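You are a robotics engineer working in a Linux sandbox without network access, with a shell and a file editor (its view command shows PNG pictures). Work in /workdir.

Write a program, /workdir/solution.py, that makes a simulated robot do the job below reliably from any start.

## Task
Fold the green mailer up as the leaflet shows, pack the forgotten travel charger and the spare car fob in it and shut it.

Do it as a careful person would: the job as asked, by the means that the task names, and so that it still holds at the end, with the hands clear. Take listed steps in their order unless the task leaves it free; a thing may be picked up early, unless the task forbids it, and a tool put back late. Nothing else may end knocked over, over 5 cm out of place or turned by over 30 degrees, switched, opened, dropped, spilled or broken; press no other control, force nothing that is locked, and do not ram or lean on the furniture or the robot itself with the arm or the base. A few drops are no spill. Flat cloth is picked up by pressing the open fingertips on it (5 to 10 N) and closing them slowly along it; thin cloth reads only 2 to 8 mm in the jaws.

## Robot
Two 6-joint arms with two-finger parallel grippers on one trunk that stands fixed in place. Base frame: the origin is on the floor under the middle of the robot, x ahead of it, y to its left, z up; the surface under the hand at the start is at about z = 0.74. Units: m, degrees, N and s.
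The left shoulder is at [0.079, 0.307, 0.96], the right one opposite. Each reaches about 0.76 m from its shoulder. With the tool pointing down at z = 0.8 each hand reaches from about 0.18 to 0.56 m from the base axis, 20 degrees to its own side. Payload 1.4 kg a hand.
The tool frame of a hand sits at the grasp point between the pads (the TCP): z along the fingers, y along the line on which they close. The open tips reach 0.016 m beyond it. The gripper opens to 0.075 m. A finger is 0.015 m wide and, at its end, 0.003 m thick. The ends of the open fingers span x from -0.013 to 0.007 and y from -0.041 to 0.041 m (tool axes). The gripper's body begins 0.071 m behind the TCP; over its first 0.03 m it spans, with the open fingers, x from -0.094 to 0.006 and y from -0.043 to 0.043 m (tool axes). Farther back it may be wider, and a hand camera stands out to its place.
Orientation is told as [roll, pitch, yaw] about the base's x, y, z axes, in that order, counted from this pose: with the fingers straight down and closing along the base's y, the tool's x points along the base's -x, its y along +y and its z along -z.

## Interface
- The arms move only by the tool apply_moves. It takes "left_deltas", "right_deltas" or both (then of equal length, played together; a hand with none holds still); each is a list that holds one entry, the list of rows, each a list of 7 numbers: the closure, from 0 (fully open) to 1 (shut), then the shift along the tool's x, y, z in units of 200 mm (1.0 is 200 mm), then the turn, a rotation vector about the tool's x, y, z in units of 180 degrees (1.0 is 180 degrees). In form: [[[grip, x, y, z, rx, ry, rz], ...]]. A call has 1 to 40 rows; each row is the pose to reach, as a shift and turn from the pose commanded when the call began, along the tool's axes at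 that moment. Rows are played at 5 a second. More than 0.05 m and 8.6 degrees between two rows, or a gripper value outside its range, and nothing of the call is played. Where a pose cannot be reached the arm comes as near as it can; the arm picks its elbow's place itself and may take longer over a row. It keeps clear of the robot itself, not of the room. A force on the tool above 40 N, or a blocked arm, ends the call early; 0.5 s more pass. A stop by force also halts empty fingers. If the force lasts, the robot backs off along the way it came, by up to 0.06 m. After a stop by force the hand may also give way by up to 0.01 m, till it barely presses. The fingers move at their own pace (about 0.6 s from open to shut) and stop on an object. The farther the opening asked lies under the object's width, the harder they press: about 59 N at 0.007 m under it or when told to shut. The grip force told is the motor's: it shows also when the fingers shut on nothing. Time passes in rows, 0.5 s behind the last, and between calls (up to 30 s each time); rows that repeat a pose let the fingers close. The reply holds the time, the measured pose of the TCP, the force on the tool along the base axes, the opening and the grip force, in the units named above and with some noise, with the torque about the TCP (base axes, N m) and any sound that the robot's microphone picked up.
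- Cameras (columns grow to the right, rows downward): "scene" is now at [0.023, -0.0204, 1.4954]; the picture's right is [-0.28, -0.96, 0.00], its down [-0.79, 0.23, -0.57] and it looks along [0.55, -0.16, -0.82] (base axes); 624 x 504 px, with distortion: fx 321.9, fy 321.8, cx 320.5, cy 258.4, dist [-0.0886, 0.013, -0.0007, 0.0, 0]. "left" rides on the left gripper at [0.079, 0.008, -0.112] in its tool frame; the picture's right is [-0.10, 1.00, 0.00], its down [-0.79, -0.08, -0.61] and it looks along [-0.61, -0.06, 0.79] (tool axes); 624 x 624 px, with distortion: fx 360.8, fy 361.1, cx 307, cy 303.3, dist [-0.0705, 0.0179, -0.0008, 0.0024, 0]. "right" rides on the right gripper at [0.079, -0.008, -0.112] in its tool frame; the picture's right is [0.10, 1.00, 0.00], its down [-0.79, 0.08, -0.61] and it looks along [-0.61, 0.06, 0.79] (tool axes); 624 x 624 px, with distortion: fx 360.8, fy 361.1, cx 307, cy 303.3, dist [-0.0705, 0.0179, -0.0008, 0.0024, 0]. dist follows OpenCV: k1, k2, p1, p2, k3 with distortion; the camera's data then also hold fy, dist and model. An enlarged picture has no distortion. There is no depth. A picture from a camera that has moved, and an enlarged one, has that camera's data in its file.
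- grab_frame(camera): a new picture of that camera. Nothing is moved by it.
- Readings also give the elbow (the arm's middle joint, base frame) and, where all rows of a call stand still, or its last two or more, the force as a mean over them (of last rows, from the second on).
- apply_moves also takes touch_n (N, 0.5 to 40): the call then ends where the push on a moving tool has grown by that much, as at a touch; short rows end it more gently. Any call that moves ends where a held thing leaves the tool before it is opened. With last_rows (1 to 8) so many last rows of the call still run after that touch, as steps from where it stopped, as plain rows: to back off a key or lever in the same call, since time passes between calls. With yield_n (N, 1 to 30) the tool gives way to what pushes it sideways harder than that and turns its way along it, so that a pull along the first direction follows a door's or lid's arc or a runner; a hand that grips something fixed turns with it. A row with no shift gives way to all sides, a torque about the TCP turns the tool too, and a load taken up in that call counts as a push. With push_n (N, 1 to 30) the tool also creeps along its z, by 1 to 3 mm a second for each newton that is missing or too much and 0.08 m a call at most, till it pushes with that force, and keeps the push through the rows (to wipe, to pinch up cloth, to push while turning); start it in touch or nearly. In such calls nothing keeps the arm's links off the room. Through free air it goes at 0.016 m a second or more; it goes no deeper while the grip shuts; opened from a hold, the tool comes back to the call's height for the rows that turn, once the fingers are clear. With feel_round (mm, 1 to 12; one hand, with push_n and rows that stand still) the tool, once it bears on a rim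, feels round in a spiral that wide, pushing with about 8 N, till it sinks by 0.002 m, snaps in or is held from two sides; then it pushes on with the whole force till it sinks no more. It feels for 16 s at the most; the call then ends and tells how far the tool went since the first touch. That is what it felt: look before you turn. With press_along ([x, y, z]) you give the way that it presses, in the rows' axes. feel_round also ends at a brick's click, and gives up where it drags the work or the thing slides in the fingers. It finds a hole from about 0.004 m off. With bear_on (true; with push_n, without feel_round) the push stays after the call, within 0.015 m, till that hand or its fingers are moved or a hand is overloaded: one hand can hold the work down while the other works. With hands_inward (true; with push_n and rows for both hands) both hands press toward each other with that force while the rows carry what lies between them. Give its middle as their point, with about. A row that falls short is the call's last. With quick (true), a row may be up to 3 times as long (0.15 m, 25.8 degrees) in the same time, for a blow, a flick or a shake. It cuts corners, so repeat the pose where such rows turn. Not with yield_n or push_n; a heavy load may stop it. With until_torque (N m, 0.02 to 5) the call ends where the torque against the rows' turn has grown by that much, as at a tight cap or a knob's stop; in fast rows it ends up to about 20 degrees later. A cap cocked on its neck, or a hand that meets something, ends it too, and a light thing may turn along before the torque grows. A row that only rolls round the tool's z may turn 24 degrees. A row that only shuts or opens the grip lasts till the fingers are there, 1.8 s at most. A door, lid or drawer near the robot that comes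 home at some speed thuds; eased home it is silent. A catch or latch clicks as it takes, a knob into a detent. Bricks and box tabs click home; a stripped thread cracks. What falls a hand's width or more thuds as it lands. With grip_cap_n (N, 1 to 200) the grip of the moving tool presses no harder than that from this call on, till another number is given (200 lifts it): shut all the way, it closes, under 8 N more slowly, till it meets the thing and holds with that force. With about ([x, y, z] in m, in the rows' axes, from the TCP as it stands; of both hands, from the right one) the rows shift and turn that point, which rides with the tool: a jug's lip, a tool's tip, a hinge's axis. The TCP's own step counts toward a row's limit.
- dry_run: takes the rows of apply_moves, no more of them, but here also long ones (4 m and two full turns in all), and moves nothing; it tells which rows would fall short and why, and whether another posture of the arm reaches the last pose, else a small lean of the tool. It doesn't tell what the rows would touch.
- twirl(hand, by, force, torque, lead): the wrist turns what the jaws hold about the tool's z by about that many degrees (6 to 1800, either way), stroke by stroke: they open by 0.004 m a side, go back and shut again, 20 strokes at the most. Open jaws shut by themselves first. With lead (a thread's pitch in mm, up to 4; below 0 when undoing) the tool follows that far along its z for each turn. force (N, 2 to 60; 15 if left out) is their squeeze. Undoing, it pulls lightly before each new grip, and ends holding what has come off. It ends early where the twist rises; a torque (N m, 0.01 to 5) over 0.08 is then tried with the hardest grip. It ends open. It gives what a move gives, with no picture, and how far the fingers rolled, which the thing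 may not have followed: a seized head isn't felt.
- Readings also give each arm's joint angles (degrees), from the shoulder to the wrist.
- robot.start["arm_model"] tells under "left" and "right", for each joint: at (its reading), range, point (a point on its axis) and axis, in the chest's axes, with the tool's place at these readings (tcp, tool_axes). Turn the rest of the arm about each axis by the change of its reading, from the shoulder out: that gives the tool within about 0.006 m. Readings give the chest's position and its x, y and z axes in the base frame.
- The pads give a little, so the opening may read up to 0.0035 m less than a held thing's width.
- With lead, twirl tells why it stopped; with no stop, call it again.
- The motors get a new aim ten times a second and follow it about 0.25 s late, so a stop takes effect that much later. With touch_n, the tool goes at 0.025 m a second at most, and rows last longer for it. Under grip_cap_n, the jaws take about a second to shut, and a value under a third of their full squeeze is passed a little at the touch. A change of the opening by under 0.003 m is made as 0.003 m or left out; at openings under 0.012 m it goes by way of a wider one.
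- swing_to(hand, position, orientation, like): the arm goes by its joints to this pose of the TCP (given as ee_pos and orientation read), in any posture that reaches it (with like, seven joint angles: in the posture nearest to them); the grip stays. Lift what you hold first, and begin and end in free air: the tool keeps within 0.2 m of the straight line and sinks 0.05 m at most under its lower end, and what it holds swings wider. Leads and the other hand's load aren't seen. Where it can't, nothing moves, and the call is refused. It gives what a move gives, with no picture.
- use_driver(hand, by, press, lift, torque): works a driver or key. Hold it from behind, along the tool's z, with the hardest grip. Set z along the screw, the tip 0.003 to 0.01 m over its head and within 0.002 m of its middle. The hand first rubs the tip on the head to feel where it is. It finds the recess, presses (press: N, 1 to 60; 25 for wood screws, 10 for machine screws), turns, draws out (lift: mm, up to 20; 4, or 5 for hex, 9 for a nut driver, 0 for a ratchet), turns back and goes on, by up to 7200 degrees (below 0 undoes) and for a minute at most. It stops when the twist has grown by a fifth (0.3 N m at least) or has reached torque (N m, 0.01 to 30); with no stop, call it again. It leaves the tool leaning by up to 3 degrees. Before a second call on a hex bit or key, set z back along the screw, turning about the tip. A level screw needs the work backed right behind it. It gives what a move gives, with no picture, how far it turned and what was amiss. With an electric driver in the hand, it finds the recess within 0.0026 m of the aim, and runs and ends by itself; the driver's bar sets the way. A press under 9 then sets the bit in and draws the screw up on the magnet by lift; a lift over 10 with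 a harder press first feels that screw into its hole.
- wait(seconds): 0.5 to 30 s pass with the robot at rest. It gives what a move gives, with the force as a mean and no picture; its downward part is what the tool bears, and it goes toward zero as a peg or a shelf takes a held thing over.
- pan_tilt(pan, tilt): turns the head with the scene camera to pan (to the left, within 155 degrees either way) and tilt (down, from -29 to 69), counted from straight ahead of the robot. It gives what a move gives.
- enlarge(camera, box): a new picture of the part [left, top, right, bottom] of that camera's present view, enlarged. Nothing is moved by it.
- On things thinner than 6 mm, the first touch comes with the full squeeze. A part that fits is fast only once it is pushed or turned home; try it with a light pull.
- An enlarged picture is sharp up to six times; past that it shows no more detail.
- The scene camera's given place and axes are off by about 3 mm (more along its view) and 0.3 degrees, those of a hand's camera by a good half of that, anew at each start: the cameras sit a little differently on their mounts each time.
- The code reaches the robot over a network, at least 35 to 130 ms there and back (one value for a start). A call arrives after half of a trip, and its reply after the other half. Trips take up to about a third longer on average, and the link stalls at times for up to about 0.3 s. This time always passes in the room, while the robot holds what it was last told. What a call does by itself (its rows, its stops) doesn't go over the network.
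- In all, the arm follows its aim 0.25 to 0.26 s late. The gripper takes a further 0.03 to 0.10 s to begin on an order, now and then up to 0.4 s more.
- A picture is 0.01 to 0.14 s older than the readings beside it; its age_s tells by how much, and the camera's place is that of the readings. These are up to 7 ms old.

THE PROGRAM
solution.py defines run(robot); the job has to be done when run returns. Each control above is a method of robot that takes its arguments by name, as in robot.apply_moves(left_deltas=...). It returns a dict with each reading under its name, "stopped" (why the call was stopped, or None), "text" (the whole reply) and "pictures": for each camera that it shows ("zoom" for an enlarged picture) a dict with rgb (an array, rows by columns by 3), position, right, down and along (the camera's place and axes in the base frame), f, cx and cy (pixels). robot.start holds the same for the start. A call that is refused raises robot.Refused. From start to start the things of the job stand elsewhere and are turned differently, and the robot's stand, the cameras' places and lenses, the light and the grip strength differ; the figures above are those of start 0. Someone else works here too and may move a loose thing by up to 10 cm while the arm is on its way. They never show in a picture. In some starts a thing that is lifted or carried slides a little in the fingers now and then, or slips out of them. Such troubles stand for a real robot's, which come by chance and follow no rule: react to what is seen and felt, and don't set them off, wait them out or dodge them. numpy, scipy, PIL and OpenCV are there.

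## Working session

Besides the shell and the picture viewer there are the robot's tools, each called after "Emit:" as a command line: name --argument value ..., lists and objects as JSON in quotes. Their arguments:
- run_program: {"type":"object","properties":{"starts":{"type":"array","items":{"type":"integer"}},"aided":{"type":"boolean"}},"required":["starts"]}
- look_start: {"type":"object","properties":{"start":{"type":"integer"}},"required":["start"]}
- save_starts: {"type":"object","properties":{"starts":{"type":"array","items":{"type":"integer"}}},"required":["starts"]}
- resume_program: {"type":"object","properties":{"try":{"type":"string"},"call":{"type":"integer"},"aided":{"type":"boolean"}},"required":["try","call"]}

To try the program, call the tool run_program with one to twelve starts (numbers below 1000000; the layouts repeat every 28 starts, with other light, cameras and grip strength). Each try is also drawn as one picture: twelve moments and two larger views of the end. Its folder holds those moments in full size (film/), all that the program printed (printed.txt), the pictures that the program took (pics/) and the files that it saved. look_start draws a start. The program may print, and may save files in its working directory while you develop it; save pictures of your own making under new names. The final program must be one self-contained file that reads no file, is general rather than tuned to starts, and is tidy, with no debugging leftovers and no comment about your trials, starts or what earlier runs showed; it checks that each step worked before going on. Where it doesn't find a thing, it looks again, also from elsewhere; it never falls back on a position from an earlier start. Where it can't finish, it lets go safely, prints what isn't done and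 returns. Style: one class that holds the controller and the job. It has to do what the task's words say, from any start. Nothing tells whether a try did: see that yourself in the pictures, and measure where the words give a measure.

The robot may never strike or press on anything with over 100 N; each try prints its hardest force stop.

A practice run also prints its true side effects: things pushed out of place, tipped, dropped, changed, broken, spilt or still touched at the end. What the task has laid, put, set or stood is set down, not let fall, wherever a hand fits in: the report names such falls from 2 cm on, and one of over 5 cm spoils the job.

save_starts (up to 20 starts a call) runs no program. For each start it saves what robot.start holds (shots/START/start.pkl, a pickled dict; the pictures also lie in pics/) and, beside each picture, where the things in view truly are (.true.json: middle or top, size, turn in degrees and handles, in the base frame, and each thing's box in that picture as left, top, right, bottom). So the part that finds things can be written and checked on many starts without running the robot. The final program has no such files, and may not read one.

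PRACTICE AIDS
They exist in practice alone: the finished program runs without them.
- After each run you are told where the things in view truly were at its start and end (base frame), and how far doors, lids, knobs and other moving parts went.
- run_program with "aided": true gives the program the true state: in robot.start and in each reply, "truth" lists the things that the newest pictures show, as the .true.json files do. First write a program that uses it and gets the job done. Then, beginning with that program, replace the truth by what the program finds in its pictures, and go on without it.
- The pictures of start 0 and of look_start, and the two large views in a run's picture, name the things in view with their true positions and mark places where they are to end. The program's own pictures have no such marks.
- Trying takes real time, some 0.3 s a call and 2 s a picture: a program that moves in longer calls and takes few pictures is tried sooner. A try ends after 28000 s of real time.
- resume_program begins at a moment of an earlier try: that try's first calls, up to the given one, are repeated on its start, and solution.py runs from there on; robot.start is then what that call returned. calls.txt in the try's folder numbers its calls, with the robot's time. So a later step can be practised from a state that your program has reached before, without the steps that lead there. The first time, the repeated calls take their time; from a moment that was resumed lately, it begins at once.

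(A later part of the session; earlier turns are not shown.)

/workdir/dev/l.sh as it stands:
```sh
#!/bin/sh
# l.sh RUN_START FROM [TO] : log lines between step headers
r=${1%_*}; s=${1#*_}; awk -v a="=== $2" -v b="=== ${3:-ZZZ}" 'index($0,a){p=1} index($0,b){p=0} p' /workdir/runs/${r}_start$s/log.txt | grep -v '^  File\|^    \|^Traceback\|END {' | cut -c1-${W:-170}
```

Emit:
run_program --starts '[112,115,117,118,119,120,122,123,124,126]' --aided true

```text
start 112: the program ran to its end; ended at 844 s after 693 calls; force stops 0; side effects: none; picture: runs/055_start112/film.png
truly, at the start (base frame, m): green mailer middle [0.416, -0.114, 0.741], turned -106.0 degrees; forgotten travel charger middle [0.556, 0.12, 0.75], turned 128.0 degrees; green mailer inside top [0.419, -0.115, 0.743], turned -106.0 degrees; spare car fob middle [0.625, -0.394, 0.748], turned 17.0 degrees; green mailer right inner wall middle [0.36, -0.309, 0.741], turned to 0.0 degrees (shut 90.0, open 0.0); green mailer right wall top middle [0.37, -0.274, 0.741], turned to 0.0 degrees (shut 90.0, open 0.0); green mailer right outer wall middle [0.38, -0.239, 0.741], turned to -0.0 degrees (shut 90.0, open 0.0); green mailer right front ear middle [0.297, -0.203, 0.741], turned to -0.0 degrees (shut 90.0, open 0.0); green mailer left inner wall middle [0.471, 0.081, 0.741], turned to 0.0 degrees (shut 90.0, open 0.0); green mailer left front ear middle [0.362, 0.025, 0.741], turned to -0.0 degrees (shut 90.0, open 0.0); green mailer right back ear middle [0.469, -0.253, 0.741], turned to 0.0 degrees (shut 90.0, open 0.0); green mailer left wall top middle [0.461, 0.047, 0.741], turned to 0.0 degrees (shut 90.0, open 0.0)
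truly, at the end (base frame, m): green mailer middle [0.527, -0.037, 0.741], turned -138.0 degrees; forgotten travel charger middle [0.553, -0.007, 0.753], turned 138.0 degrees; spare car fob middle [0.503, -0.072, 0.751], turned -39.0 degrees; green mailer right wall top middle [0.459, -0.1, 0.809], turned to 89.2 degrees (shut 90.0, open 0.0)
truly, parts that move: green mailer right inner wall turns from 90 (shut) to 0 (open) degrees: 0 at the start, 0 to 108.2 on the way, 90.2 at the end; green mailer right wall top turns from 90 (shut) to 0 (open) degrees: 0 at the start, 0 to 98.6 on the way, 89.2 at the end; green mailer right outer wall turns from 90 (shut) to 0 (open) degrees: -0 at the start, -0.5 to 90.4 on the way, 89.6 at the end; green mailer right front ear turns from 90 (shut) to 0 (open) degrees: -0 at the start, -10.1 to 151 on the way, 89.5 at the end; green mailer left inner wall turns from 90 (shut) to 0 (open) degrees: 0 at the start, 0 to 107.1 on the way, 98.5 at the end; green mailer left front ear turns from 90 (shut) to 0 (open) degrees: -0 at the start, -10.1 to 145.3 on the way, 89.5 at the end; green mailer right back ear turns from 90 (shut) to 0 (open) degrees: 0 at the start, -6.6 to 157.7 on the way, 89.5 at the end; green mailer left wall top turns from 90 (shut) to 0 (open) degrees: 0 at the start, 0 to 84.4 on the way, 80.8 at the end
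shut the lid: the right hand cannot reach a place on its path
shut the lid: the right hand cannot reach a place on its path
Not done: shut the lid and all after it (it did not work in several tries).

start 115: the program ran to its end; ended at 723 s after 605 calls; force stops 0; side effects: none; picture: runs/055_start115/film.png
truly, at the start (base frame, m): green mailer middle [0.445, -0.028, 0.741], turned -143.0 degrees; forgotten travel charger middle [0.351, 0.211, 0.75], turned -21.0 degrees; green mailer inside top [0.447, -0.031, 0.743], turned -143.0 degrees; spare car fob middle [0.343, -0.315, 0.748], turned -114.0 degrees; green mailer right back ear middle [0.404, -0.171, 0.741], turned to 0.0 degrees (shut 90.0, open 0.0); green mailer right wall top middle [0.312, -0.128, 0.741], turned to 0.0 degrees (shut 90.0, open 0.0); green mailer right outer wall middle [0.341, -0.106, 0.741], turned to -0.0 degrees (shut 90.0, open 0.0); green mailer right inner wall middle [0.283, -0.15, 0.741], turned to 0.0 degrees (shut 90.0, open 0.0); green mailer right lid wing middle [0.466, -0.238, 0.741], turned to 0.0 degrees (shut 90.0, open 0.0); green mailer right front ear middle [0.296, -0.027, 0.741], turned to -0.0 degrees (shut 90.0, open 0.0); green mailer back wall middle [0.5, -0.101, 0.741], turned to -0.0 degrees (shut 90.0, open 0.0); green mailer lid middle [0.553, -0.172, 0.741], turned to -0.0 degrees (shut 90.0, open 0.0); green mailer front wall middle [0.39, 0.045, 0.741], turned to 0.0 degrees (shut 90.0, open 0.0); green mailer tuck flap middle [0.605, -0.241, 0.741], turned to -0.0 degrees (shut 90.0, open 0.0); green mailer left back ear middle [0.594, -0.028, 0.741], turned to 0.0 degrees (shut 90.0, open 0.0); green mailer left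 outer wall middle [0.549, 0.05, 0.741], turned to -0.0 degrees (shut 90.0, open 0.0)
truly, at the end (base frame, m): green mailer middle [0.531, -0.021, 0.741], turned -98.0 degrees; forgotten travel charger middle [0.528, 0.015, 0.753], turned -5.0 degrees
truly, parts that move: green mailer right back ear turns from 90 (shut) to 0 (open) degrees: 0 at the start, -7.2 to 160.7 on the way, 89.5 at the end; green mailer right wall top turns from 90 (shut) to 0 (open) degrees: 0 at the start, -0.1 to 98.6 on the way, 83.9 at the end; green mailer right outer wall turns from 90 (shut) to 0 (open) degrees: -0 at the start, -0 to 90.4 on the way, 89.6 at the end; green mailer right inner wall turns from 90 (shut) to 0 (open) degrees: 0 at the start, 0 to 111 on the way, 95.5 at the end; green mailer right lid wing turns from 90 (shut) to 0 (open) degrees: 0 at the start, 0 to 161.9 on the way, 94.1 at the end; green mailer right front ear turns from 90 (shut) to 0 (open) degrees: -0 at the start, -10.6 to 147.9 on the way, 89.5 at the end; green mailer back wall turns from 90 (shut) to 0 (open) degrees: -0 at the start, -0 to 138.5 on the way, 91.1 at the end; green mailer lid turns from 90 (shut) to 0 (open) degrees: -0 at the start, -1.4 to 85.6 on the way, 53.4 at the end
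shut the lid: the left hand cannot reach a place on its path
shut the lid: the left hand cannot reach a place on its path
shut the lid: the left hand cannot reach a place on its path
Not done: shut the lid and all after it (it did not work in several tries).

start 117: the program ran to its end; ended at 637 s after 538 calls; force stops 0; side effects: none; picture: runs/055_start117/film.png
truly, at the start (base frame, m): green mailer middle [0.43, -0.08, 0.741], turned -148.0 degrees; forgotten travel charger middle [0.49, 0.214, 0.75], turned -128.0 degrees; green mailer inside top [0.432, -0.084, 0.743], turned -148.0 degrees; spare car fob middle [0.42, -0.434, 0.748], turned -151.0 degrees; green mailer right back ear middle [0.377, -0.219, 0.741], turned to 0.0 degrees (shut 90.0, open 0.0); green mailer right wall top middle [0.289, -0.169, 0.741], turned to 0.0 degrees (shut 90.0, open 0.0); green mailer right inner wall middle [0.258, -0.188, 0.741], turned to 0.0 degrees (shut 90.0, open 0.0); green mailer right outer wall middle [0.32, -0.149, 0.741], turned to -0.0 degrees (shut 90.0, open 0.0); green mailer front wall middle [0.382, -0.003, 0.741], turned to 0.0 degrees (shut 90.0, open 0.0); green mailer right lid wing middle [0.432, -0.292, 0.741], turned to 0.0 degrees (shut 90.0, open 0.0); green mailer right front ear middle [0.282, -0.067, 0.741], turned to -0.0 degrees (shut 90.0, open 0.0); green mailer left front ear middle [0.484, 0.058, 0.741], turned to -0.0 degrees (shut 90.0, open 0.0); green mailer back wall middle [0.478, -0.158, 0.741], turned to -0.0 degrees (shut 90.0, open 0.0); green mailer lid middle [0.526, -0.234, 0.741], turned to -0.0 degrees (shut 90.0, open 0.0); green mailer left outer wall middle [0.541, -0.012, 0.741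], turned to -0.0 degrees (shut 90.0, open 0.0); green mailer left wall top middle [0.572, 0.008, 0.741], turned to 0.0 degrees (shut 90.0, open 0.0)
truly, at the end (base frame, m): green mailer middle [0.411, -0.004, 0.741], turned -90.0 degrees; forgotten travel charger middle [0.409, 0.031, 0.753], turned 178.0 degrees; green mailer inside top [0.415, -0.004, 0.743], turned -90.0 degrees; spare car fob middle [0.411, -0.038, 0.751], turned -179.0 degrees; green mailer right wall top middle [0.412, -0.097, 0.809], turned to 84.4 degrees (shut 90.0, open 0.0); green mailer left wall top middle [0.411, 0.09, 0.809], turned to 87.0 degrees (shut 90.0, open 0.0); green mailer right lid wing middle [0.447, -0.086, 0.865], turned to 95.1 degrees (shut 90.0, open 0.0); green mailer right front ear middle [0.38, -0.097, 0.774], turned to 89.5 degrees (shut 90.0, open 0.0); green mailer left front ear middle [0.379, 0.089, 0.774], turned to 89.5 degrees (shut 90.0, open 0.0); green mailer left lid wing middle [0.446, 0.079, 0.865], turned to 96.3 degrees (shut 90.0, open 0.0); green mailer right outer wall middle [0.412, -0.1, 0.775], turned to 89.6 degrees (shut 90.0, open 0.0); green mailer left outer wall middle [0.411, 0.093, 0.775], turned to 89.6 degrees (shut 90.0, open 0.0)
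truly, parts that move: green mailer right back ear turns from 90 (shut) to 0 (open) degrees: 0 at the start, -7.7 to 165.5 on the way, 89.5 at the end; green mailer right wall top turns from 90 (shut) to 0 (open) degrees: 0 at the start, -0.1 to 98 on the way, 84.4 at the end; green mailer right inner wall turns from 90 (shut) to 0 (open) degrees: 0 at the start, 0 to 105.7 on the way, 94.9 at the end; green mailer right outer wall turns from 90 (shut) to 0 (open) degrees: -0 at the start, -0 to 90.4 on the way, 89.6 at the end; green mailer front wall turns from 90 (shut) to 0 (open) degrees: 0 at the start, 0 to 138.4 on the way, 89.5 at the end; green mailer right lid wing turns from 90 (shut) to 0 (open) degrees: 0 at the start, -0.1 to 162.9 on the way, 95.1 at the end; green mailer right front ear turns from 90 (shut) to 0 (open) degrees: -0 at the start, -6.9 to 146.1 on the way, 89.5 at the end; green mailer left front ear turns from 90 (shut) to 0 (open) degrees: -0 at the start, -6.9 to 140.1 on the way, 89.5 at the end
clear the charger out of the way: the jaws did not shut on the charger's sides
Not done: bend the tuck flap and all after it (it did not work in several tries).

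start 118: the program ran to its end; ended at 806 s after 752 calls; force stops 1, the hardest at 40 N; side effects: none; picture: runs/055_start118/film.png
truly, at the start (base frame, m): green mailer middle [0.35, -0.047, 0.741], turned -65.0 degrees; forgotten travel charger middle [0.349, 0.271, 0.75], turned -80.0 degrees; green mailer inside top [0.353, -0.045, 0.743], turned -65.0 degrees; spare car fob middle [0.49, -0.38, 0.748], turned 46.0 degrees; green mailer left outer wall middle [0.296, 0.071, 0.741], turned to -0.0 degrees (shut 90.0, open 0.0); green mailer left wall top middle [0.28, 0.105, 0.741], turned to 0.0 degrees (shut 90.0, open 0.0); green mailer left front ear middle [0.219, 0.023, 0.741], turned to -0.0 degrees (shut 90.0, open 0.0); green mailer left inner wall middle [0.265, 0.138, 0.741], turned to 0.0 degrees (shut 90.0, open 0.0); green mailer left back ear middle [0.382, 0.098, 0.741], turned to 0.0 degrees (shut 90.0, open 0.0); green mailer front wall middle [0.267, -0.085, 0.741], turned to 0.0 degrees (shut 90.0, open 0.0); green mailer back wall middle [0.433, -0.009, 0.741], turned to -0.0 degrees (shut 90.0, open 0.0); green mailer left lid wing middle [0.468, 0.128, 0.741], turned to 0.0 degrees (shut 90.0, open 0.0); green mailer lid middle [0.514, 0.028, 0.741], turned to -0.0 degrees (shut 90.0, open 0.0); green mailer right front ear middle [0.318, -0.192, 0.741], turned to -0.0 degrees (shut 90.0, open 0.0); green mailer right outer wall middle [0.404, -0.165, 0.741], turned to -0.0 degrees (shut 90.0, open 0.0); green mailer right back ear middle [0.481, -0.117, 0.741], turned to 0.0 degrees (shut 90.0, open 0.0)
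truly, at the end (base frame, m): green mailer middle [0.525, -0.047, 0.741], turned -138.0 degrees; forgotten travel charger middle [0.546, -0.009, 0.753], turned -42.0 degrees; spare car fob middle [0.497, -0.077, 0.751], turned -40.0 degrees; green mailer right wall top middle [0.457, -0.11, 0.809], turned to 77.6 degrees (shut 90.0, open 0.0); green mailer right lid wing middle [0.464, -0.101, 0.828], turned to 97.3 degrees (shut 90.0, open 0.0)
truly, parts that move: green mailer left outer wall turns from 90 (shut) to 0 (open) degrees: -0 at the start, -0 to 90.4 on the way, 89.6 at the end; green mailer left wall top turns from 90 (shut) to 0 (open) degrees: 0 at the start, -0.1 to 97.9 on the way, 87.6 at the end; green mailer left front ear turns from 90 (shut) to 0 (open) degrees: -0 at the start, -10.5 to 146 on the way, 89.5 at the end; green mailer left inner wall turns from 90 (shut) to 0 (open) degrees: 0 at the start, 0 to 110 on the way, 91.8 at the end; green mailer left back ear turns from 90 (shut) to 0 (open) degrees: 0 at the start, -6.8 to 159.1 on the way, 89.5 at the end; green mailer front wall turns from 90 (shut) to 0 (open) degrees: 0 at the start, 0 to 140.1 on the way, 90.9 at the end; green mailer back wall turns from 90 (shut) to 0 (open) degrees: -0 at the start, -0 to 138.3 on the way, 91.1 at the end; green mailer left lid wing turns from 90 (shut) to 0 (open) degrees: 0 at the start, 0 to 163.7 on the way, 95.2 at the end
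clear the fob out of the way: the jaws did not shut on the fob's sides
roll in the right side: a move was cut short: stopped in row 6 (right hand): the force on the tool passed its limit at 40 N (the readings are from after the stop); the commanded pose is now the measured one
shut the lid: the right hand cannot reach a place on its path
shut the lid: the right hand cannot reach a place on its path
shut the lid: the right hand cannot reach a place on its path
Not done: shut the lid and all after it (it did not work in several tries).

start 119: the program ran to its end; ended at 813 s after 686 calls; force stops 2, the hardest at 40 N; side effects: none; picture: runs/055_start119/film.png
truly, at the start (base frame, m): green mailer middle [0.368, -0.037, 0.741], turned -80.0 degrees; forgotten travel charger middle [0.396, 0.297, 0.75], turned 69.0 degrees; green mailer inside top [0.372, -0.036, 0.743], turned -80.0 degrees; spare car fob middle [0.586, -0.313, 0.748], turned 134.0 degrees; green mailer left inner wall middle [0.331, 0.163, 0.741], turned to 0.0 degrees (shut 90.0, open 0.0); green mailer left wall top middle [0.338, 0.127, 0.741], turned to 0.0 degrees (shut 90.0, open 0.0); green mailer left outer wall middle [0.345, 0.091, 0.741], turned to -0.0 degrees (shut 90.0, open 0.0); green mailer left back ear middle [0.435, 0.096, 0.741], turned to 0.0 degrees (shut 90.0, open 0.0); green mailer left front ear middle [0.258, 0.064, 0.741], turned to -0.0 degrees (shut 90.0, open 0.0); green mailer left lid wing middle [0.526, 0.104, 0.741], turned to 0.0 degrees (shut 90.0, open 0.0); green mailer back wall middle [0.458, -0.02, 0.741], turned to -0.0 degrees (shut 90.0, open 0.0); green mailer front wall middle [0.279, -0.053, 0.741], turned to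 0.0 degrees (shut 90.0, open 0.0); green mailer lid middle [0.546, -0.004, 0.741], turned to -0.0 degrees (shut 90.0, open 0.0); green mailer tuck flap middle [0.63, 0.012, 0.741], turned to -0.0 degrees (shut 90.0, open 0.0); green mailer right inner wall middle [0.405, -0.236, 0.741], turned to 0.0 degrees (shut 90.0, open 0.0); green mailer right back ear middle [0.478, -0.137, 0.741], turned to 0.0 degrees (shut 90.0, open 0.0)
truly, at the end (base frame, m): green mailer middle [0.533, -0.03, 0.741], turned -92.0 degrees; forgotten travel charger middle [0.529, 0.003, 0.753], turned -3.0 degrees
truly, parts that move: green mailer left inner wall turns from 90 (shut) to 0 (open) degrees: 0 at the start, 0 to 108.4 on the way, 89.9 at the end; green mailer left wall top turns from 90 (shut) to 0 (open) degrees: 0 at the start, 0 to 97.9 on the way, 89.5 at the end; green mailer left outer wall turns from 90 (shut) to 0 (open) degrees: -0 at the start, -0 to 90.4 on the way, 89.6 at the end; green mailer left back ear turns from 90 (shut) to 0 (open) degrees: 0 at the start, -8.6 to 161 on the way, 89.5 at the end; green mailer left front ear turns from 90 (shut) to 0 (open) degrees: -0 at the start, -12.7 to 148.7 on the way, 89.5 at the end; green mailer left lid wing turns from 90 (shut) to 0 (open) degrees: 0 at the start, 0 to 166 on the way, 96.5 at the end; green mailer back wall turns from 90 (shut) to 0 (open) degrees: -0 at the start, -0 to 139.2 on the way, 91.1 at the end; green mailer front wall turns from 90 (shut) to 0 (open) degrees: 0 at the start, 0 to 141.1 on the way, 91 at the end
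roll in the right side: a move was cut short: stopped in row 6 (right hand): the force on the tool passed its limit at 40 N (the readings are from after the stop); the commanded pose is now the measured one
roll in the right side: a move was cut short: stopped in row 6 (right hand): the force on the tool passed its limit at 40 N (the readings are from after the stop); the commanded pose is now the measured one
Not done: shut the lid and all after it (it did not work in several tries).

start 120: the program ran to its end; ended at 742 s after 623 calls; force stops 0; side effects: none; picture: runs/055_start120/film.png
truly, at the start (base frame, m): green mailer middle [0.495, 0.031, 0.741], turned -128.0 degrees; forgotten travel charger middle [0.497, 0.375, 0.75], turned 22.0 degrees; green mailer inside top [0.499, 0.029, 0.743], turned -128.0 degrees; spare car fob middle [0.503, -0.245, 0.748], turned 43.0 degrees; green mailer front wall middle [0.424, 0.088, 0.741], turned to 0.0 degrees (shut 90.0, open 0.0); green mailer left front ear middle [0.499, 0.18, 0.741], turned to -0.0 degrees (shut 90.0, open 0.0); green mailer right front ear middle [0.352, -0.006, 0.741], turned to -0.0 degrees (shut 90.0, open 0.0); green mailer left outer wall middle [0.576, 0.133, 0.741], turned to -0.0 degrees (shut 90.0, open 0.0); green mailer left wall top middle [0.599, 0.162, 0.741], turned to 0.0 degrees (shut 90.0, open 0.0); green mailer right outer wall middle [0.415, -0.07, 0.741], turned to -0.0 degrees (shut 90.0, open 0.0); green mailer left inner wall middle [0.622, 0.191, 0.741], turned to 0.0 degrees (shut 90.0, open 0.0); green mailer right wall top middle [0.392, -0.099, 0.741], turned to -0.0 degrees (shut 90.0, open 0.0); green mailer back wall middle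 [0.567, -0.025, 0.741], turned to -0.0 degrees (shut 90.0, open 0.0); green mailer left back ear middle [0.639, 0.069, 0.741], turned to 0.0 degrees (shut 90.0, open 0.0); green mailer right inner wall middle [0.369, -0.128, 0.741], turned to 0.0 degrees (shut 90.0, open 0.0); green mailer right back ear middle [0.492, -0.117, 0.741], turned to 0.0 degrees (shut 90.0, open 0.0)
truly, at the end (base frame, m): green mailer middle [0.422, 0.005, 0.741], turned -108.0 degrees; forgotten travel charger middle [0.426, 0.044, 0.753], turned -17.0 degrees; green mailer left front ear middle [0.419, 0.103, 0.774], turned to 89.5 degrees (shut 90.0, open 0.0); green mailer right wall top middle [0.393, -0.084, 0.809], turned to 88.3 degrees (shut 90.0, open 0.0); green mailer left wall top middle [0.45, 0.094, 0.809], turned to 88.5 degrees (shut 90.0, open 0.0)
truly, parts that move: green mailer front wall turns from 90 (shut) to 0 (open) degrees: 0 at the start, 0 to 139 on the way, 89.2 at the end; green mailer left front ear turns from 90 (shut) to 0 (open) degrees: -0 at the start, -8.2 to 144.8 on the way, 89.5 at the end; green mailer right front ear turns from 90 (shut) to 0 (open) degrees: -0 at the start, -8.2 to 149.5 on the way, 89.5 at the end; green mailer left outer wall turns from 90 (shut) to 0 (open) degrees: -0 at the start, -0 to 90.9 on the way, 89.6 at the end; green mailer left wall top turns from 90 (shut) to 0 (open) degrees: 0 at the start, 0 to 90.9 on the way, 88.5 at the end; green mailer right outer wall turns from 90 (shut) to 0 (open) degrees: -0 at the start, -0.5 to 90.4 on the way, 89.6 at the end; green mailer left inner wall turns from 90 (shut) to 0 (open) degrees: 0 at the start, 0 to 112.9 on the way, 90.8 at the end; green mailer right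 wall top turns from 90 (shut) to 0 (open) degrees: -0 at the start, -0 to 98 on the way, 88.3 at the end
The mailer is folded, packed and shut.

start 122: the program ran to its end; ended at 859 s after 743 calls; force stops 0; side effects: none; picture: runs/055_start122/film.png
truly, at the start (base frame, m): green mailer middle [0.489, 0.017, 0.741], turned 27.0 degrees; forgotten travel charger middle [0.493, 0.335, 0.75], turned 0.0 degrees; green mailer inside top [0.487, 0.021, 0.743], turned 27.0 degrees; spare car fob middle [0.575, -0.195, 0.748], turned -44.0 degrees; green mailer left lid wing middle [0.308, 0.127, 0.741], turned to 0.0 degrees (shut 90.0, open 0.0); green mailer left back ear middle [0.342, 0.042, 0.741], turned to 0.0 degrees (shut 90.0, open 0.0); green mailer lid middle [0.406, 0.177, 0.741], turned to -0.0 degrees (shut 90.0, open 0.0); green mailer tuck flap middle [0.366, 0.253, 0.741], turned to -0.0 degrees (shut 90.0, open 0.0); green mailer back wall middle [0.447, 0.098, 0.741], turned to -0.0 degrees (shut 90.0, open 0.0); green mailer left outer wall middle [0.374, -0.043, 0.741], turned to -0.0 degrees (shut 90.0, open 0.0); green mailer left wall top middle [0.341, -0.06, 0.741], turned to -0.0 degrees (shut 90.0, open 0.0); green mailer left inner wall middle [0.309, -0.077, 0.741], turned to -0.0 degrees (shut 90.0, open 0.0); green mailer right lid wing middle [0.503, 0.228, 0.741], turned to 0.0 degrees (shut 90.0, open 0.0); green mailer right back ear middle [0.553, 0.151, 0.741], turned to 0.0 degrees (shut 90.0, open 0.0); green mailer left front ear middle [0.425, -0.117, 0.741], turned to -0.0 degrees (shut 90.0, open 0.0); green mailer front wall middle [0.531, -0.063, 0.741], turned to 0.0 degrees (shut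 90.0, open 0.0)
truly, at the end (base frame, m): green mailer middle [0.505, -0.021, 0.741], turned -134.0 degrees; forgotten travel charger middle [0.523, 0.015, 0.753], turned -39.0 degrees; spare car fob middle [0.486, -0.052, 0.751], turned -39.0 degrees; green mailer right wall top middle [0.44, -0.088, 0.809], turned to 88.9 degrees (shut 90.0, open 0.0)
truly, parts that move: green mailer left lid wing turns from 90 (shut) to 0 (open) degrees: 0 at the start, -0.3 to 166.1 on the way, 96.9 at the end; green mailer left back ear turns from 90 (shut) to 0 (open) degrees: 0 at the start, -7.4 to 170.9 on the way, 89.5 at the end; green mailer lid turns from 90 (shut) to 0 (open) degrees: -0 at the start, -1.1 to 76.3 on the way, 43 at the end; green mailer tuck flap turns from 90 (shut) to 0 (open) degrees: -0 at the start, -0 to 115.1 on the way, 67 at the end; green mailer back wall turns from 90 (shut) to 0 (open) degrees: -0 at the start, -0.1 to 138.6 on the way, 91.1 at the end; green mailer left outer wall turns from 90 (shut) to 0 (open) degrees: -0 at the start, -0.6 to 90.4 on the way, 89.6 at the end; green mailer left wall top turns from 90 (shut) to 0 (open) degrees: -0 at the start, -0 to 97.9 on the way, 85.3 at the end; green mailer left inner wall turns from 90 (shut) to 0 (open) degrees: -0 at the start, -0 to 108.3 on the way, 94.1 at the end
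clear the charger out of the way: the jaws did not shut on the charger's sides
shut the lid: the left hand cannot reach a place on its path
shut the lid: the left hand cannot reach a place on its path
shut the lid: the left hand cannot reach a place on its path
shut the lid: the left hand cannot reach a place on its path
Not done: shut the lid and all after it (it did not work in several tries).

start 123: the program ran to its end; ended at 811 s after 743 calls; force stops 0; side effects: none; picture: runs/055_start123/film.png
truly, at the start (base frame, m): green mailer middle [0.439, -0.16, 0.741], turned -8.0 degrees; forgotten travel charger middle [0.406, 0.252, 0.75], turned 158.0 degrees; green mailer inside top [0.439, -0.156, 0.743], turned -8.0 degrees; spare car fob middle [0.465, -0.537, 0.748], turned -128.0 degrees; green mailer tuck flap middle [0.476, 0.103, 0.741], turned to -0.0 degrees (shut 90.0, open 0.0); green mailer left lid wing middle [0.355, 0.034, 0.741], turned to 0.0 degrees (shut 90.0, open 0.0); green mailer left front ear middle [0.309, -0.233, 0.741], turned to -0.0 degrees (shut 90.0, open 0.0); green mailer front wall middle [0.426, -0.25, 0.741], turned to 0.0 degrees (shut 90.0, open 0.0)
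truly, at the end (base frame, m): green mailer middle [0.499, -0.041, 0.741], turned -135.0 degrees; forgotten travel charger middle [0.517, -0.003, 0.753], turned 140.0 degrees; spare car fob middle [0.473, -0.072, 0.751], turned 141.0 degrees; green mailer right wall top middle [0.434, -0.107, 0.809], turned to 77.5 degrees (shut 90.0, open 0.0); green mailer right lid wing middle [0.44, -0.097, 0.827], turned to 98.7 degrees (shut 90.0, open 0.0); green mailer right outer wall middle [0.431, -0.109, 0.775], turned to 89.7 degrees (shut 90.0, open 0.0)
truly, parts that move: green mailer tuck flap turns from 90 (shut) to 0 (open) degrees: -0 at the start, -0 to 112.8 on the way, 65.5 at the end; green mailer left lid wing turns from 90 (shut) to 0 (open) degrees: 0 at the start, 0 to 163.6 on the way, 95 at the end; green mailer left front ear turns from 90 (shut) to 0 (open) degrees: -0 at the start, -10 to 146.6 on the way, 89.5 at the end; green mailer front wall turns from 90 (shut) to 0 (open) degrees: 0 at the start, 0 to 139.9 on the way, 91 at the end; green mailer right front ear turns from 90 (shut) to 0 (open) degrees: -0 at the start, -10 to 144.8 on the way, 89.5 at the end; green mailer left outer wall turns from 90 (shut) to 0 (open) degrees: -0 at the start, -0 to 90.4 on the way, 89.6 at the end; green mailer left wall top turns from 90 (shut) to 0 (open) degrees: -0 at the start, -0 to 98.5 on the way, 85.7 at the end; green mailer left inner wall turns from 90 (shut) to 0 (open) degrees: -0 at the start, -0 to 104 on the way, 93.7 at the end
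shut the lid: the left hand cannot reach a place on its path
shut the lid: the left hand cannot reach a place on its path
shut the lid: the left hand cannot reach a place on its path
Not done: shut the lid and all after it (it did not work in several tries).

start 124: the program ran to its end; ended at 657 s after 576 calls; force stops 0; side effects: none; picture: runs/055_start124/film.png
truly, at the start (base frame, m): green mailer middle [0.409, -0.007, 0.741], turned -144.0 degrees; forgotten travel charger middle [0.509, 0.227, 0.75], turned -105.0 degrees; green mailer inside top [0.412, -0.011, 0.743], turned -144.0 degrees; spare car fob middle [0.37, -0.562, 0.748], turned 93.0 degrees; green mailer right inner wall middle [0.246, -0.128, 0.741], turned to 0.0 degrees (shut 90.0, open 0.0); green mailer right wall top middle [0.275, -0.107, 0.741], turned to -0.0 degrees (shut 90.0, open 0.0); green mailer right back ear middle [0.367, -0.15, 0.741], turned to 0.0 degrees (shut 90.0, open 0.0); green mailer right outer wall middle [0.305, -0.085, 0.741], turned to -0.0 degrees (shut 90.0, open 0.0); green mailer right lid wing middle [0.428, -0.218, 0.741], turned to 0.0 degrees (shut 90.0, open 0.0); green mailer right front ear middle [0.261, -0.006, 0.741], turned to -0.0 degrees (shut 90.0, open 0.0); green mailer back wall middle [0.463, -0.081, 0.741], turned to -0.0 degrees (shut 90.0, open 0.0); green mailer lid middle [0.516, -0.153, 0.741], turned to -0.0 degrees (shut 90.0, open 0.0); green mailer front wall middle [0.355, 0.066, 0.741], turned to 0.0 degrees (shut 90.0, open 0.0); green mailer tuck flap middle [0.567, -0.221, 0.741], turned to -0.0 degrees (shut 90.0, open 0.0); green mailer left front ear middle [0.451, 0.135, 0.741],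 turned to -0.0 degrees (shut 90.0, open 0.0); green mailer left back ear middle [0.558, -0.009, 0.741], turned to 0.0 degrees (shut 90.0, open 0.0)
truly, at the end (base frame, m): green mailer middle [0.398, 0.005, 0.741], turned -94.0 degrees; forgotten travel charger middle [0.399, 0.039, 0.753], turned 176.0 degrees; green mailer left wall top middle [0.404, 0.098, 0.809], turned to 81.7 degrees (shut 90.0, open 0.0); green mailer left front ear middle [0.372, 0.1, 0.774], turned to 89.5 degrees (shut 90.0, open 0.0); green mailer right wall top middle [0.392, -0.088, 0.809], turned to 90.0 degrees (shut 90.0, open 0.0); green mailer left outer wall middle [0.404, 0.101, 0.775], turned to 89.6 degrees (shut 90.0, open 0.0); green mailer right front ear middle [0.36, -0.086, 0.774], turned to 89.5 degrees (shut 90.0, open 0.0); green mailer right outer wall middle [0.392, -0.092, 0.775], turned to 89.6 degrees (shut 90.0, open 0.0); green mailer left inner wall middle [0.404, 0.094, 0.777], turned to 97.7 degrees (shut 90.0, open 0.0)
truly, parts that move: green mailer right inner wall turns from 90 (shut) to 0 (open) degrees: 0 at the start, 0 to 105.9 on the way, 89.3 at the end; green mailer right wall top turns from 90 (shut) to 0 (open) degrees: -0 at the start, -0 to 98.5 on the way, 90 at the end; green mailer right back ear turns from 90 (shut) to 0 (open) degrees: 0 at the start, -7.2 to 161.5 on the way, 89.5 at the end; green mailer right outer wall turns from 90 (shut) to 0 (open) degrees: -0 at the start, -0 to 90.4 on the way, 89.6 at the end; green mailer right lid wing turns from 90 (shut) to 0 (open) degrees: 0 at the start, 0 to 163.9 on the way, 95.1 at the end; green mailer right front ear turns from 90 (shut) to 0 (open) degrees: -0 at the start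, -9.8 to 147.7 on the way, 89.5 at the end; green mailer back wall turns from 90 (shut) to 0 (open) degrees: -0 at the start, -0 to 138.5 on the way, 91.1 at the end; green mailer lid turns from 90 (shut) to 0 (open) degrees: -0 at the start, -0.7 to 91.3 on the way, 91.2 at the end
raise the front wall: a pose on the way is out of reach
The mailer is folded, packed and shut.

start 126: the program ran to its end; ended at 791 s after 702 calls; force stops 0; side effects: none; picture: runs/055_start126/film.png
truly, at the start (base frame, m): green mailer middle [0.467, -0.071, 0.741], turned -103.0 degrees; forgotten travel charger middle [0.533, 0.368, 0.75], turned 134.0 degrees; green mailer inside top [0.471, -0.072, 0.743], turned -103.0 degrees; spare car fob middle [0.59, -0.334, 0.748], turned -120.0 degrees; green mailer left front ear middle [0.407, 0.065, 0.741], turned to -0.0 degrees (shut 90.0, open 0.0); green mailer left inner wall middle [0.514, 0.127, 0.741], turned to 0.0 degrees (shut 90.0, open 0.0); green mailer left wall top middle [0.506, 0.092, 0.741], turned to 0.0 degrees (shut 90.0, open 0.0); green mailer left outer wall middle [0.497, 0.056, 0.741], turned to -0.0 degrees (shut 90.0, open 0.0); green mailer front wall middle [0.379, -0.05, 0.741], turned to 0.0 degrees (shut 90.0, open 0.0); green mailer left back ear middle [0.582, 0.024, 0.741], turned to 0.0 degrees (shut 90.0, open 0.0); green mailer right inner wall middle [0.421, -0.268, 0.741], turned to 0.0 degrees (shut 90.0, open 0.0); green mailer back wall middle [0.556, -0.092, 0.741], turned to -0.0 degrees (shut 90.0, open 0.0); green mailer right wall top middle [0.429, -0.233, 0.741], turned to 0.0 degrees (shut 90.0, open 0.0); green mailer right front ear middle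 [0.353, -0.165, 0.741], turned to -0.0 degrees (shut 90.0, open 0.0); green mailer left lid wing middle [0.668, -0.005, 0.741], turned to 0.0 degrees (shut 90.0, open 0.0); green mailer right outer wall middle [0.437, -0.197, 0.741], turned to -0.0 degrees (shut 90.0, open 0.0)
truly, at the end (base frame, m): green mailer middle [0.514, -0.037, 0.741], turned -133.0 degrees; forgotten travel charger middle [0.526, 0.006, 0.753], turned 142.0 degrees; spare car fob middle [0.485, -0.061, 0.751], turned 141.0 degrees; green mailer right wall top middle [0.451, -0.106, 0.809], turned to 86.4 degrees (shut 90.0, open 0.0); green mailer right lid wing middle [0.455, -0.096, 0.822], turned to 93.7 degrees (shut 90.0, open 0.0)
truly, parts that move: green mailer left front ear turns from 90 (shut) to 0 (open) degrees: -0 at the start, -6.9 to 147.4 on the way, 89.5 at the end; green mailer left inner wall turns from 90 (shut) to 0 (open) degrees: 0 at the start, 0 to 111.9 on the way, 96.5 at the end; green mailer left wall top turns from 90 (shut) to 0 (open) degrees: 0 at the start, -0.1 to 85.4 on the way, 82.8 at the end; green mailer left outer wall turns from 90 (shut) to 0 (open) degrees: -0 at the start, -0 to 90.9 on the way, 89.6 at the end; green mailer front wall turns from 90 (shut) to 0 (open) degrees: 0 at the start, -0.1 to 138.3 on the way, 90.9 at the end; green mailer left back ear turns from 90 (shut) to 0 (open) degrees: 0 at the start, -9.2 to 162.1 on the way, 89.5 at the end; green mailer right inner wall turns from 90 (shut) to 0 (open) degrees: 0 at the start, 0 to 110.4 on the way, 93 at the end; green mailer back wall turns from 90 (shut) to 0 (open) degrees: -0 at the start, -0 to 139.5 on the way, 91.1 at the end
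shut the lid: the left hand cannot reach a place on its path
shut the lid: the left hand cannot reach a place on its path
shut the lid: the left hand cannot reach a place on its path
Not done: shut the lid and all after it (it did not work in several tries).
```

```bash
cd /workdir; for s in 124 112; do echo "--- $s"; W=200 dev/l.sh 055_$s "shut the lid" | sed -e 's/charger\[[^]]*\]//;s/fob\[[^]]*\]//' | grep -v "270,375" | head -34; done
```

```text
--- 124
[506 t560] === shut the lid (wall 1409)
[508 t563]  l[0,55,212] e[0,0,4] F[1,-1,2] | 
[510 t567]  l[0,-75,70] e[0,4,2] F[0,0,2] |  x407 L73 T64  
[513 t574]  l[140,-44,200] e[0,2,0] F[0,0,0] |  L43 T48
[516 t575] LOOK(2.1s) x407(-1.4) y-1(+1.1) yaw-91(+0.4) F89(-1) B94(+4) L40(-2) T47(-1)
[518 t580]  r[186,-30,258] e[0,-1,0] F[-1,0,-1] | 
[521 t582] SIDE x407(-1.4) y-1(+1.1) yaw-91(+0.4) F89(-1) B94(+4) L41(-2) T49(+1)
[523 t586]  l[0,-88,161] e[1,1,2] F[0,0,1] | 
[525 t589]  r[0,64,48] e[3,2,-3] F[0,0,-1] | 
[527 t592]  l[0,-35,95] e[3,-4,-3] F[-3,2,3] r[0,64,48] e[1,2,0] F[1,-1,1] |  x410 yaw-92 L45 T115  
[530 t602]  l[150,-96,175] e[-1,1,0] F[0,0,0] r[0,64,48] e[1,2,0] F[0,-1,0] |  L43
[532 t604]  r[160,100,120] e[2,0,-2] F[5,0,-2] |  T67
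[535 t607] LOOK(2.3s) x409(-0.6) y1(+2.5) yaw-93(+0.4) F89(-1) B93(+2) L42(-1) T52(-15)
[537 t611]  r[186,-30,258] e[2,0,-1] F[0,-1,-1] | 
[540 t612] SIDE x409(-0.6) y1(+2.5) yaw-93(+0.4) F89(-1) B93(+2) L41(-1) T68(+2)
[542 t614]  l[0,-59,152] e[-1,1,3] F[0,1,1] | 
[544 t618]  r[0,64,48] e[2,1,-2] F[2,0,-1] | 
[546 t620]  l[0,-49,106] e[1,-2,2] F[-4,1,3] r[0,64,48] e[1,-3,-2] F[3,0,2] |  yaw-94 L58 T101
[548 t620]  l[0,-45,102] e[0,-1,2] F[-4,1,2] r[0,64,48] e[2,-3,-2] F[0,-1,0] |  T112
[550 t621]  l[0,-50,92] e[-1,3,6] F[-2,0,2] r[0,64,48] e[2,-3,-2] F[3,0,1] |  L60 T114
[552 t623]  l[0,-58,65] e[-4,11,12] F[-2,0,2] r[0,64,48] e[2,-3,-2] F[2,-2,0] |  T117 
[554 t626]  l[150,-79,156] e[0,1,0] F[1,0,-2] r[0,60,48] e[1,2,-2] F[1,0,0] |  T106
[556 t629]  r[160,100,120] e[1,1,-3] F[-1,1,0] | 
[559 t630] LOOK(2.5s) x408(-1.5) y0(+1.5) yaw-94(-0.1) F89(-1) B93(+2) L62(+2) T106(+0)
[561 t634]  r[186,-30,258] e[1,-1,-2] F[-1,0,0] | 
[564 t635] SIDE x408(-1.5) y0(+1.5) yaw-94(-0.1) F89(-1) B93(+2) L59(-1) T109(+3)
[566 t638]  l[0,-2,140] e[2,-1,1] F[-2,2,0] | 
[568 t641]  l[0,-31,72] e[3,1,-2] F[0,0,8] |  x398 y5 L91 T88  
[571 t650]  l[0,-30,144] e[2,0,-3] F[-1,0,-2] | 
[574 t652] LOOK(2.5s) x397(-1.0) y6(+1.2) yaw-94(+0.5) F89(-1) B93(+2) L89(-2) T87(-2)
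[576 t658]  l[490,290,200] e[0,1,0] F[1,2,1] r[490,290,200] e[-1,1,1] F[1,1,0] | 
--- 112
[438 t548] === shut the lid (wall 1385)
[440 t551]  l[0,55,212] e[-2,0,3] F[2,-1,1] | 
[442 t556]  l[0,-75,69] e[1,3,3] F[-1,1,2] |  x410 L74 T62  
[445 t563]  l[140,-44,200] e[1,0,-1] F[1,-1,0] |  L44 T49
[448 t565] LOOK(2.1s) x410(+0.4) y-4(+1.0) yaw-92(-0.1) F89(-1) B93(+4) L41(-2) T54(+5)
[450 t570]  r[186,-30,258] e[0,-1,1] F[-3,1,-1] | 
[453 t572] SIDE x410(+0.4) y-4(+1.0) yaw-92(-0.1) F89(-1) B93(+4) L43(-1) T49(+1)
[455 t577]  l[0,-90,157] e[-2,0,2] F[2,-2,0] | 
[457 t580]  r[0,64,48] e[2,0,-2] F[4,1,-1] | 
[459 t583]  l[0,-35,95] e[4,-5,-4] F[-4,1,2] r[0,64,48] e[1,1,1] F[5,1,0] |  x413 yaw-94 L46 T115  
[462 t593]  l[150,-96,175] e[1,0,-1] F[-1,0,1] r[0,64,48] e[1,1,1] F[2,0,1] |  L44
[464 t595]  r[160,100,120] e[1,-3,-4] F[1,0,0] |  T67
[467 t598] LOOK(2.3s) x413(+0.3) y-3(+0.8) yaw-94(-0.0) F89(-0) B93(+2) L42(-2) T54(-13)
[469 t602]  r[186,-30,258] e[2,-2,-1] F[0,-1,0] | 
[472 t604] SIDE x413(+0.3) y-3(+0.8) yaw-94(-0.0) F89(-0) B93(+2) L44(-0) T68(+1)
[474 t607]  l[0,-62,147] e[1,-1,0] F[0,-1,1] | 
[476 t610]  r[0,64,48] e[1,0,-2] F[3,1,0] | 
[478 t612]  l[0,-49,106] e[1,-5,-1] F[-5,2,4] r[0,64,48] e[0,-4,1] F[5,-1,2] |  yaw-96 L60 T100 
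[480 t613]  l[0,-44,105] e[1,-9,-1] F[-6,3,4] r[0,64,48] e[0,-3,1] F[2,-2,2] |  F91 
[482 t614]  l[0,-42,96] e[-1,-8,1] F[-7,3,6] r[0,64,48] e[0,1,1] F[4,-1,0] |  x419  
[484 t616]  l[0,-43,70] e[-13,-3,13] F[-5,0,4] r[0,64,48] e[0,12,3] F[5,-1,0] |  x428 y-8 yaw-94  
[486 t620]  l[150,-64,156] e[-1,1,-1] F[0,0,1] r[0,75,48] e[1,1,3] F[0,0,0] |  y-6 yaw-96 L41  
[488 t622]  r[160,100,120] e[0,0,-2] F[0,0,-1] |  T66
[491 t624] LOOK(2.4s) x428(-0.3) y-5(+1.0) yaw-96(+0.5) F90(-0) B93(+2) L39(-2) T54(-12)
[493 t629]  r[186,-30,258] e[0,-1,-2] F[0,0,0] | 
[496 t630] SIDE x428(-0.3) y-5(+1.0) yaw-96(+0.5) F90(-0) B93(+2) L40(-1) T67(+1)
[498 t633]  l[0,-57,156] e[-1,0,2] F[-1,1,1] | 
[500 t636]  r[0,64,48] e[2,0,-2] F[4,1,0] | 
[502 t639]  l[0,-49,106] e[3,-6,-4] F[-4,2,2] r[0,64,48] e[1,-3,0] F[7,-1,0] |  L65 T97
[504 t640]  l[0,-42,107] e[3,-9,-5] F[-5,2,3] r[0,64,48] e[2,-1,1] F[1,-2,1] |  x431 yaw-98  
[506 t641]  l[0,-40,99] e[0,-10,-2] F[-7,2,3] r[0,64,48] e[1,1,1] F[2,-1,2] |  x433  
[508 t642]  l[0,-40,72] e[-10,-4,11] F[-6,2,6] r[0,64,48] e[3,13,3] F[4,-2,1] |  x443 y-11  
[510 t646]  l[150,-63,156] e[0,0,-1] F[0,-1,-1] r[0,76,48] e[2,2,1] F[1,-1,1] |  L42 
[512 t649]  r[160,100,120] e[0,0,-3] F[5,1,-1] |  T66
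```

```bash
cd /workdir; f(){ sed -e 's/charger\[[^]]*\]//;s/fob\[[^]]*\]//' | grep -v "270,375"; }; echo --- 117; W=200 dev/l.sh 055_117 "bend the tuck" | f | head -22; echo --- 118;  W=170 dev/l.sh 055_118 "roll in the right" "pack" | f | tail -n +12 | head -34
```

```text
--- 117
[487 t567] === bend the tuck flap (wall 1400)
[489 t571]  l[121,54,226] e[3,-2,-5] F[-4,-1,-2] |  T9
[492 t572] LOOK(0.2s) x395(+0.9) y10(+1.9) yaw-89(+0.0) F89(-1) B90(+0) T1(-8) LW95(-1) RW95(-0)
[494 t575]  l[55,54,202] e[1,-1,1] F[2,1,0] | 
[496 t577]  l[55,54,202] e[1,1,1] F[1,-1,0] w2.0 |  L-2 T4
[498 t580]  l[55,42,183] e[2,1,1] F[-1,0,6] w2.0 |  tilt5 L2 T84  
[501 t588]  l[118,25,217] e[0,1,1] F[0,0,-2] |  x400 y5 tilt0 L-1 T47  
[504 t591] LOOK(0.7s) x400(+0.3) y7(+1.7) yaw-89(-0.2) F89(-1) B91(+2) T28(-19) LW96(-1) RW95(+0)
[506 t594]  l[55,42,199] e[3,1,0] F[-2,0,1] | 
[508 t596]  l[55,42,199] e[3,5,3] F[0,-1,0] w2.0 |  x403 T32  
[510 t599]  l[55,42,183] e[3,2,1] F[0,3,7] w2.0 |  tilt2 T85  
[513 t608]  l[118,25,217] e[1,0,0] F[1,0,-1] |  x407 y0 tilt0 T48  
[516 t610] LOOK(0.7s) x407(+0.4) y2(+1.9) yaw-90(-0.5) F89(-0) B92(+3) T26(-23) LW85(-11) RW96(+1)
[518 t613]  l[55,40,199] e[1,-3,4] F[-2,1,0] | 
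[520 t615]  l[55,40,199] e[1,2,9] F[0,0,0] w2.0 |  LR87 T31
[522 t618]  l[55,42,183] e[2,1,1] F[0,0,6] w2.0 |  tilt5 T88  
[525 t627]  l[118,25,217] e[-1,2,0] F[2,-1,0] |  x411 y-4 yaw-90 tilt0 T51  
[528 t629] LOOK(0.7s) x412(+0.7) y-2(+1.9) yaw-90(+0.2) F89(-0) B93(+3) T23(-28) LW85(-11) RW96(+1)
[528 t629] WITHDRAW
RuntimeError: it did not work in several tries
--- 118
[332 t364]  l[58,67,164] e[1,2,-1] F[3,1,8] w2.2 | 
[333 t364] LOOK(0.2s) x392(+1.8) y6(+2.3) yaw-89(+0.3) F82(-0) B83(-0) T4(+1) LFE87(+2) LBE94(+1) RFE86(+1) RBE97(+1)
[335 t365]  l[71,69,165] e[-1,0,1] F[-3,0,1] w2.2 |  tilt4 LO4
[337 t367]  r[255,0,40] e[-1,0,2] F[-2,1,1] | 
[339 t369]  r[218,0,6] e[3,-1,-2] F[0,-2,1] | 
[341 t370]  l[59,69,163] e[2,0,0] F[-1,1,5] w2.2 |  tilt0 RO5 RI2 RR3
[343 t372]  r[140,14,114] e[0,-2,-3] F[3,-1,-2] |  yaw-88 tilt3 B87 RO62 RI7 RR8
[345 t374]  r[47,25,93] e[1,3,5] F[-2,-2,3] |  tilt0 F82 B84 RFE97 RO91 RBE99 RI14 RR47
[347 t376]  r[43,26,55] e[-3,3,6] F[-1,-1,4] |  RBE96 RI25 RR79
[349 t377]  r[69,26,23] e[-2,7,8] F[0,1,2] |  y6 RFE89 RO89 RBE89 RI70 RR83
[351 t378]  l[59,52,163] e[1,1,0] F[3,0,7] w2.2 |  B89
[353 t379]  r[88,26,18] e[-3,9,13] F[-1,-1,3] w8.3 |  x394 RI112 RR68
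[355 t382]   !! heard: click, click
[355 t382]  r[89,-31,70] e[2,3,4] F[0,0,20] w9.6 |  x398 F83 B91 RO90 RI101 RR80
[357 t385]  r[92,43,98] e[1,-1,-2] F[0,0,-1] |  F88
[360 t388] LOOK(0.2s) x400(+2.2) y10(+2.6) yaw-88(+0.4) F87(-1) B91(+0) LFE86(+1) LBE94(+1)
[360 t388] === roll in the left side (wall 1020)
[362 t391]  l[122,44,226] e[0,-1,-3] F[-3,0,-2] |  T9
[365 t392] LOOK(0.2s) x400(+1.4) y10(+2.6) yaw-88(+0.4) F87(-1) B91(+0) T9(-0) LFE86(+1) LBE94(+1)
[367 t396]  r[93,8,22] e[1,1,3] F[-1,-2,1] |  L0
[369 t398]  r[93,8,22] e[1,1,4] F[-1,-1,1] w8.6 | 
[371 t400]  r[93,396,23] e[-2,6,4] F[1,0,1] w8.6 |  x392 y0 yaw-90
[373 t402]  r[93,8,22] e[-2,5,3] F[2,0,7] w8.6 | 
[374 t402] LOOK(0.2s) x394(+0.6) y2(+1.9) yaw-90(+0.2) F87(-1) B90(-1) T10(+1) LFE87(+2) LBE94(+2)
[376 t403]  r[93,13,26] e[0,2,1] F[0,0,0] w8.6 |  tilt3
[378 t406]  l[255,0,40] e[-1,0,2] F[0,-1,1] | 
[380 t408]  l[218,0,6] e[1,-2,-2] F[1,0,-1] | 
[382 t409]  r[91,13,25] e[1,-1,0] F[2,-2,7] w8.6 |  y-2 tilt0 LO5 LR3 LI2
[384 t411]  l[140,14,114] e[0,-1,-2] F[2,2,0] |  LO60 LR8 LI7
[386 t414]  l[47,25,93] e[2,4,4] F[-1,1,2] |  yaw-92 LO90 LR46 LFE90 LI14
[388 t415]  l[43,26,55] e[0,0,3] F[-2,1,2] |  LO89 LR97 LI11
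[390 t416]  l[69,26,23] e[-4,7,9] F[-1,-1,1] |  y-4 LI54 LBE90
[392 t417]  l[88,26,18] e[-6,8,15] F[-1,0,4] w8.6 |  x394 LR70 LI110
[394 t420]   !! heard: click, click
```

```bash
cd /workdir; for s in 112 115 117 118 119 120 122 123 124 126; do echo -n "$s: "; W=170 dev/l.sh 055_$s "roll in the" "pack" | grep -E "heard|stopped|,70\] e|fall short" | sed -E 's/\[[0-9]+ t[0-9]+\]//; s/ +/ /g; s/!! heard: click, click/CC/; s/!! stopped in row ([0-9]+).*/STOP\1/; s/\[9[0-9],-?[0-9]+,70\]//; s/ (x|y|yaw|[LR][FB]E|[FBLT])-?[0-9]+//g; s/ w[0-9.]+ \|//' | tr '\n' ';' | cut -c1-330; echo; done;  W=230 dev/l.sh 055_124 "raise the front" "turn the" | head -8
```

```text
112:  CC; l e[-1,1,4] F[-3,2,22] LI99 LR81 LO90; CC; r[87,-33,70] e[-1,0,5] F[-2,0,20] RI90 RR90;

115:  CC; l e[1,3,6] F[-2,1,24] LR89 LI92; CC; r[87,-32,70] e[-1,0,4] F[-2,1,20] RR84 RI97;

117:  l[89,-35,70] e[-1,2,6] F[-2,0,23] LR67; l[88,-32,70] e[1,-2,3] F[-4,0,26] LR69 LI111; l[87,-29,70] e[3,-4,0] F[-2,-1,25] LR76 LI104; CC; l[87,-32,70] e[3,-5,-1] F[-4,0,27] LR88 LI92; CC; r[86,-31,70] e[-2,1,3] F[1,0,20] RR84 RI96;

118:  STOP6;RuntimeError: a move was cut short: stopped in row 6 (right hand): the force on the tool passed its limit at 40 N (the readings are from after the stop); the commanded po; !! left hand would fall short: row 2, 3, 4, 5 (row 2: joint 4 at its end (1 is at the shoulder); short by 0.01 m and 0.0 degrees; no clear posture reac

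119:  STOP6;RuntimeError: a move was cut short: stopped in row 6 (right hand): the force on the tool passed its limit at 40 N (the readings are from after the stop); the commanded po; !! left hand would fall short: row 4, 5 (row 4: joint 4 at its end (1 is at the shoulder); short by 0.011 m and 1.0 degrees; no clear posture reaches t

120:  l e[0,-1,6] F[-3,0,24] LO90 LR78 LI102; CC; l e[1,-4,1] F[-4,1,28] LR91 LI90; CC; r[87,-31,70] e[-1,1,3] F[-1,-1,19] RR89 RI92;

122:  r e[0,2,6] F[-4,0,24] RR70 RI110; r e[2,-3,2] F[-5,-1,27] RR78 RI102; CC; r e[2,-6,-1] F[-4,-1,29] RR91 RI90; CC; l[86,-31,70] e[-2,1,2] F[0,0,19] LR85 LI95;

123:  CC; r e[-1,2,3] F[1,0,21] RR80 RI100; CC; l[88,-32,70] e[0,1,4] F[-1,0,20] LR86 LI95;

124:  CC; l e[0,2,5] F[-3,0,25] LR82 LI98; CC; r[88,-32,70] e[-2,0,4] F[-2,0,22] RI90 RR91;

126:  l e[0,3,5] F[-2,1,22] LI106 LR75; CC; l e[3,-2,1] F[-4,0,26] LI96 LR85; CC; r[86,-32,70] e[-2,1,4] F[-2,0,21] RI94 RR87;

[200 t207] === raise the front wall (wall 455)
[202 t211]  r[10,-20,150] e[-2,1,3] F[0,0,0] | 
[204 t213]  r[15,-20,47] e[-2,0,2] F[0,1,0] | 
[206 t215]  r[15,-20,7] e[-2,-3,2] F[-1,1,16] | 
[208 t217]  l[139,-25,48] e[1,-1,1] F[-3,-1,1] | 
[210 t219]  l[139,-25,2] e[2,-1,-1] F[-2,-1,1] | 
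[210 t219]   table dz 0.5
[212 t220]  l[110,-25,7] e[1,-1,-2] F[-1,1,0] | 
```

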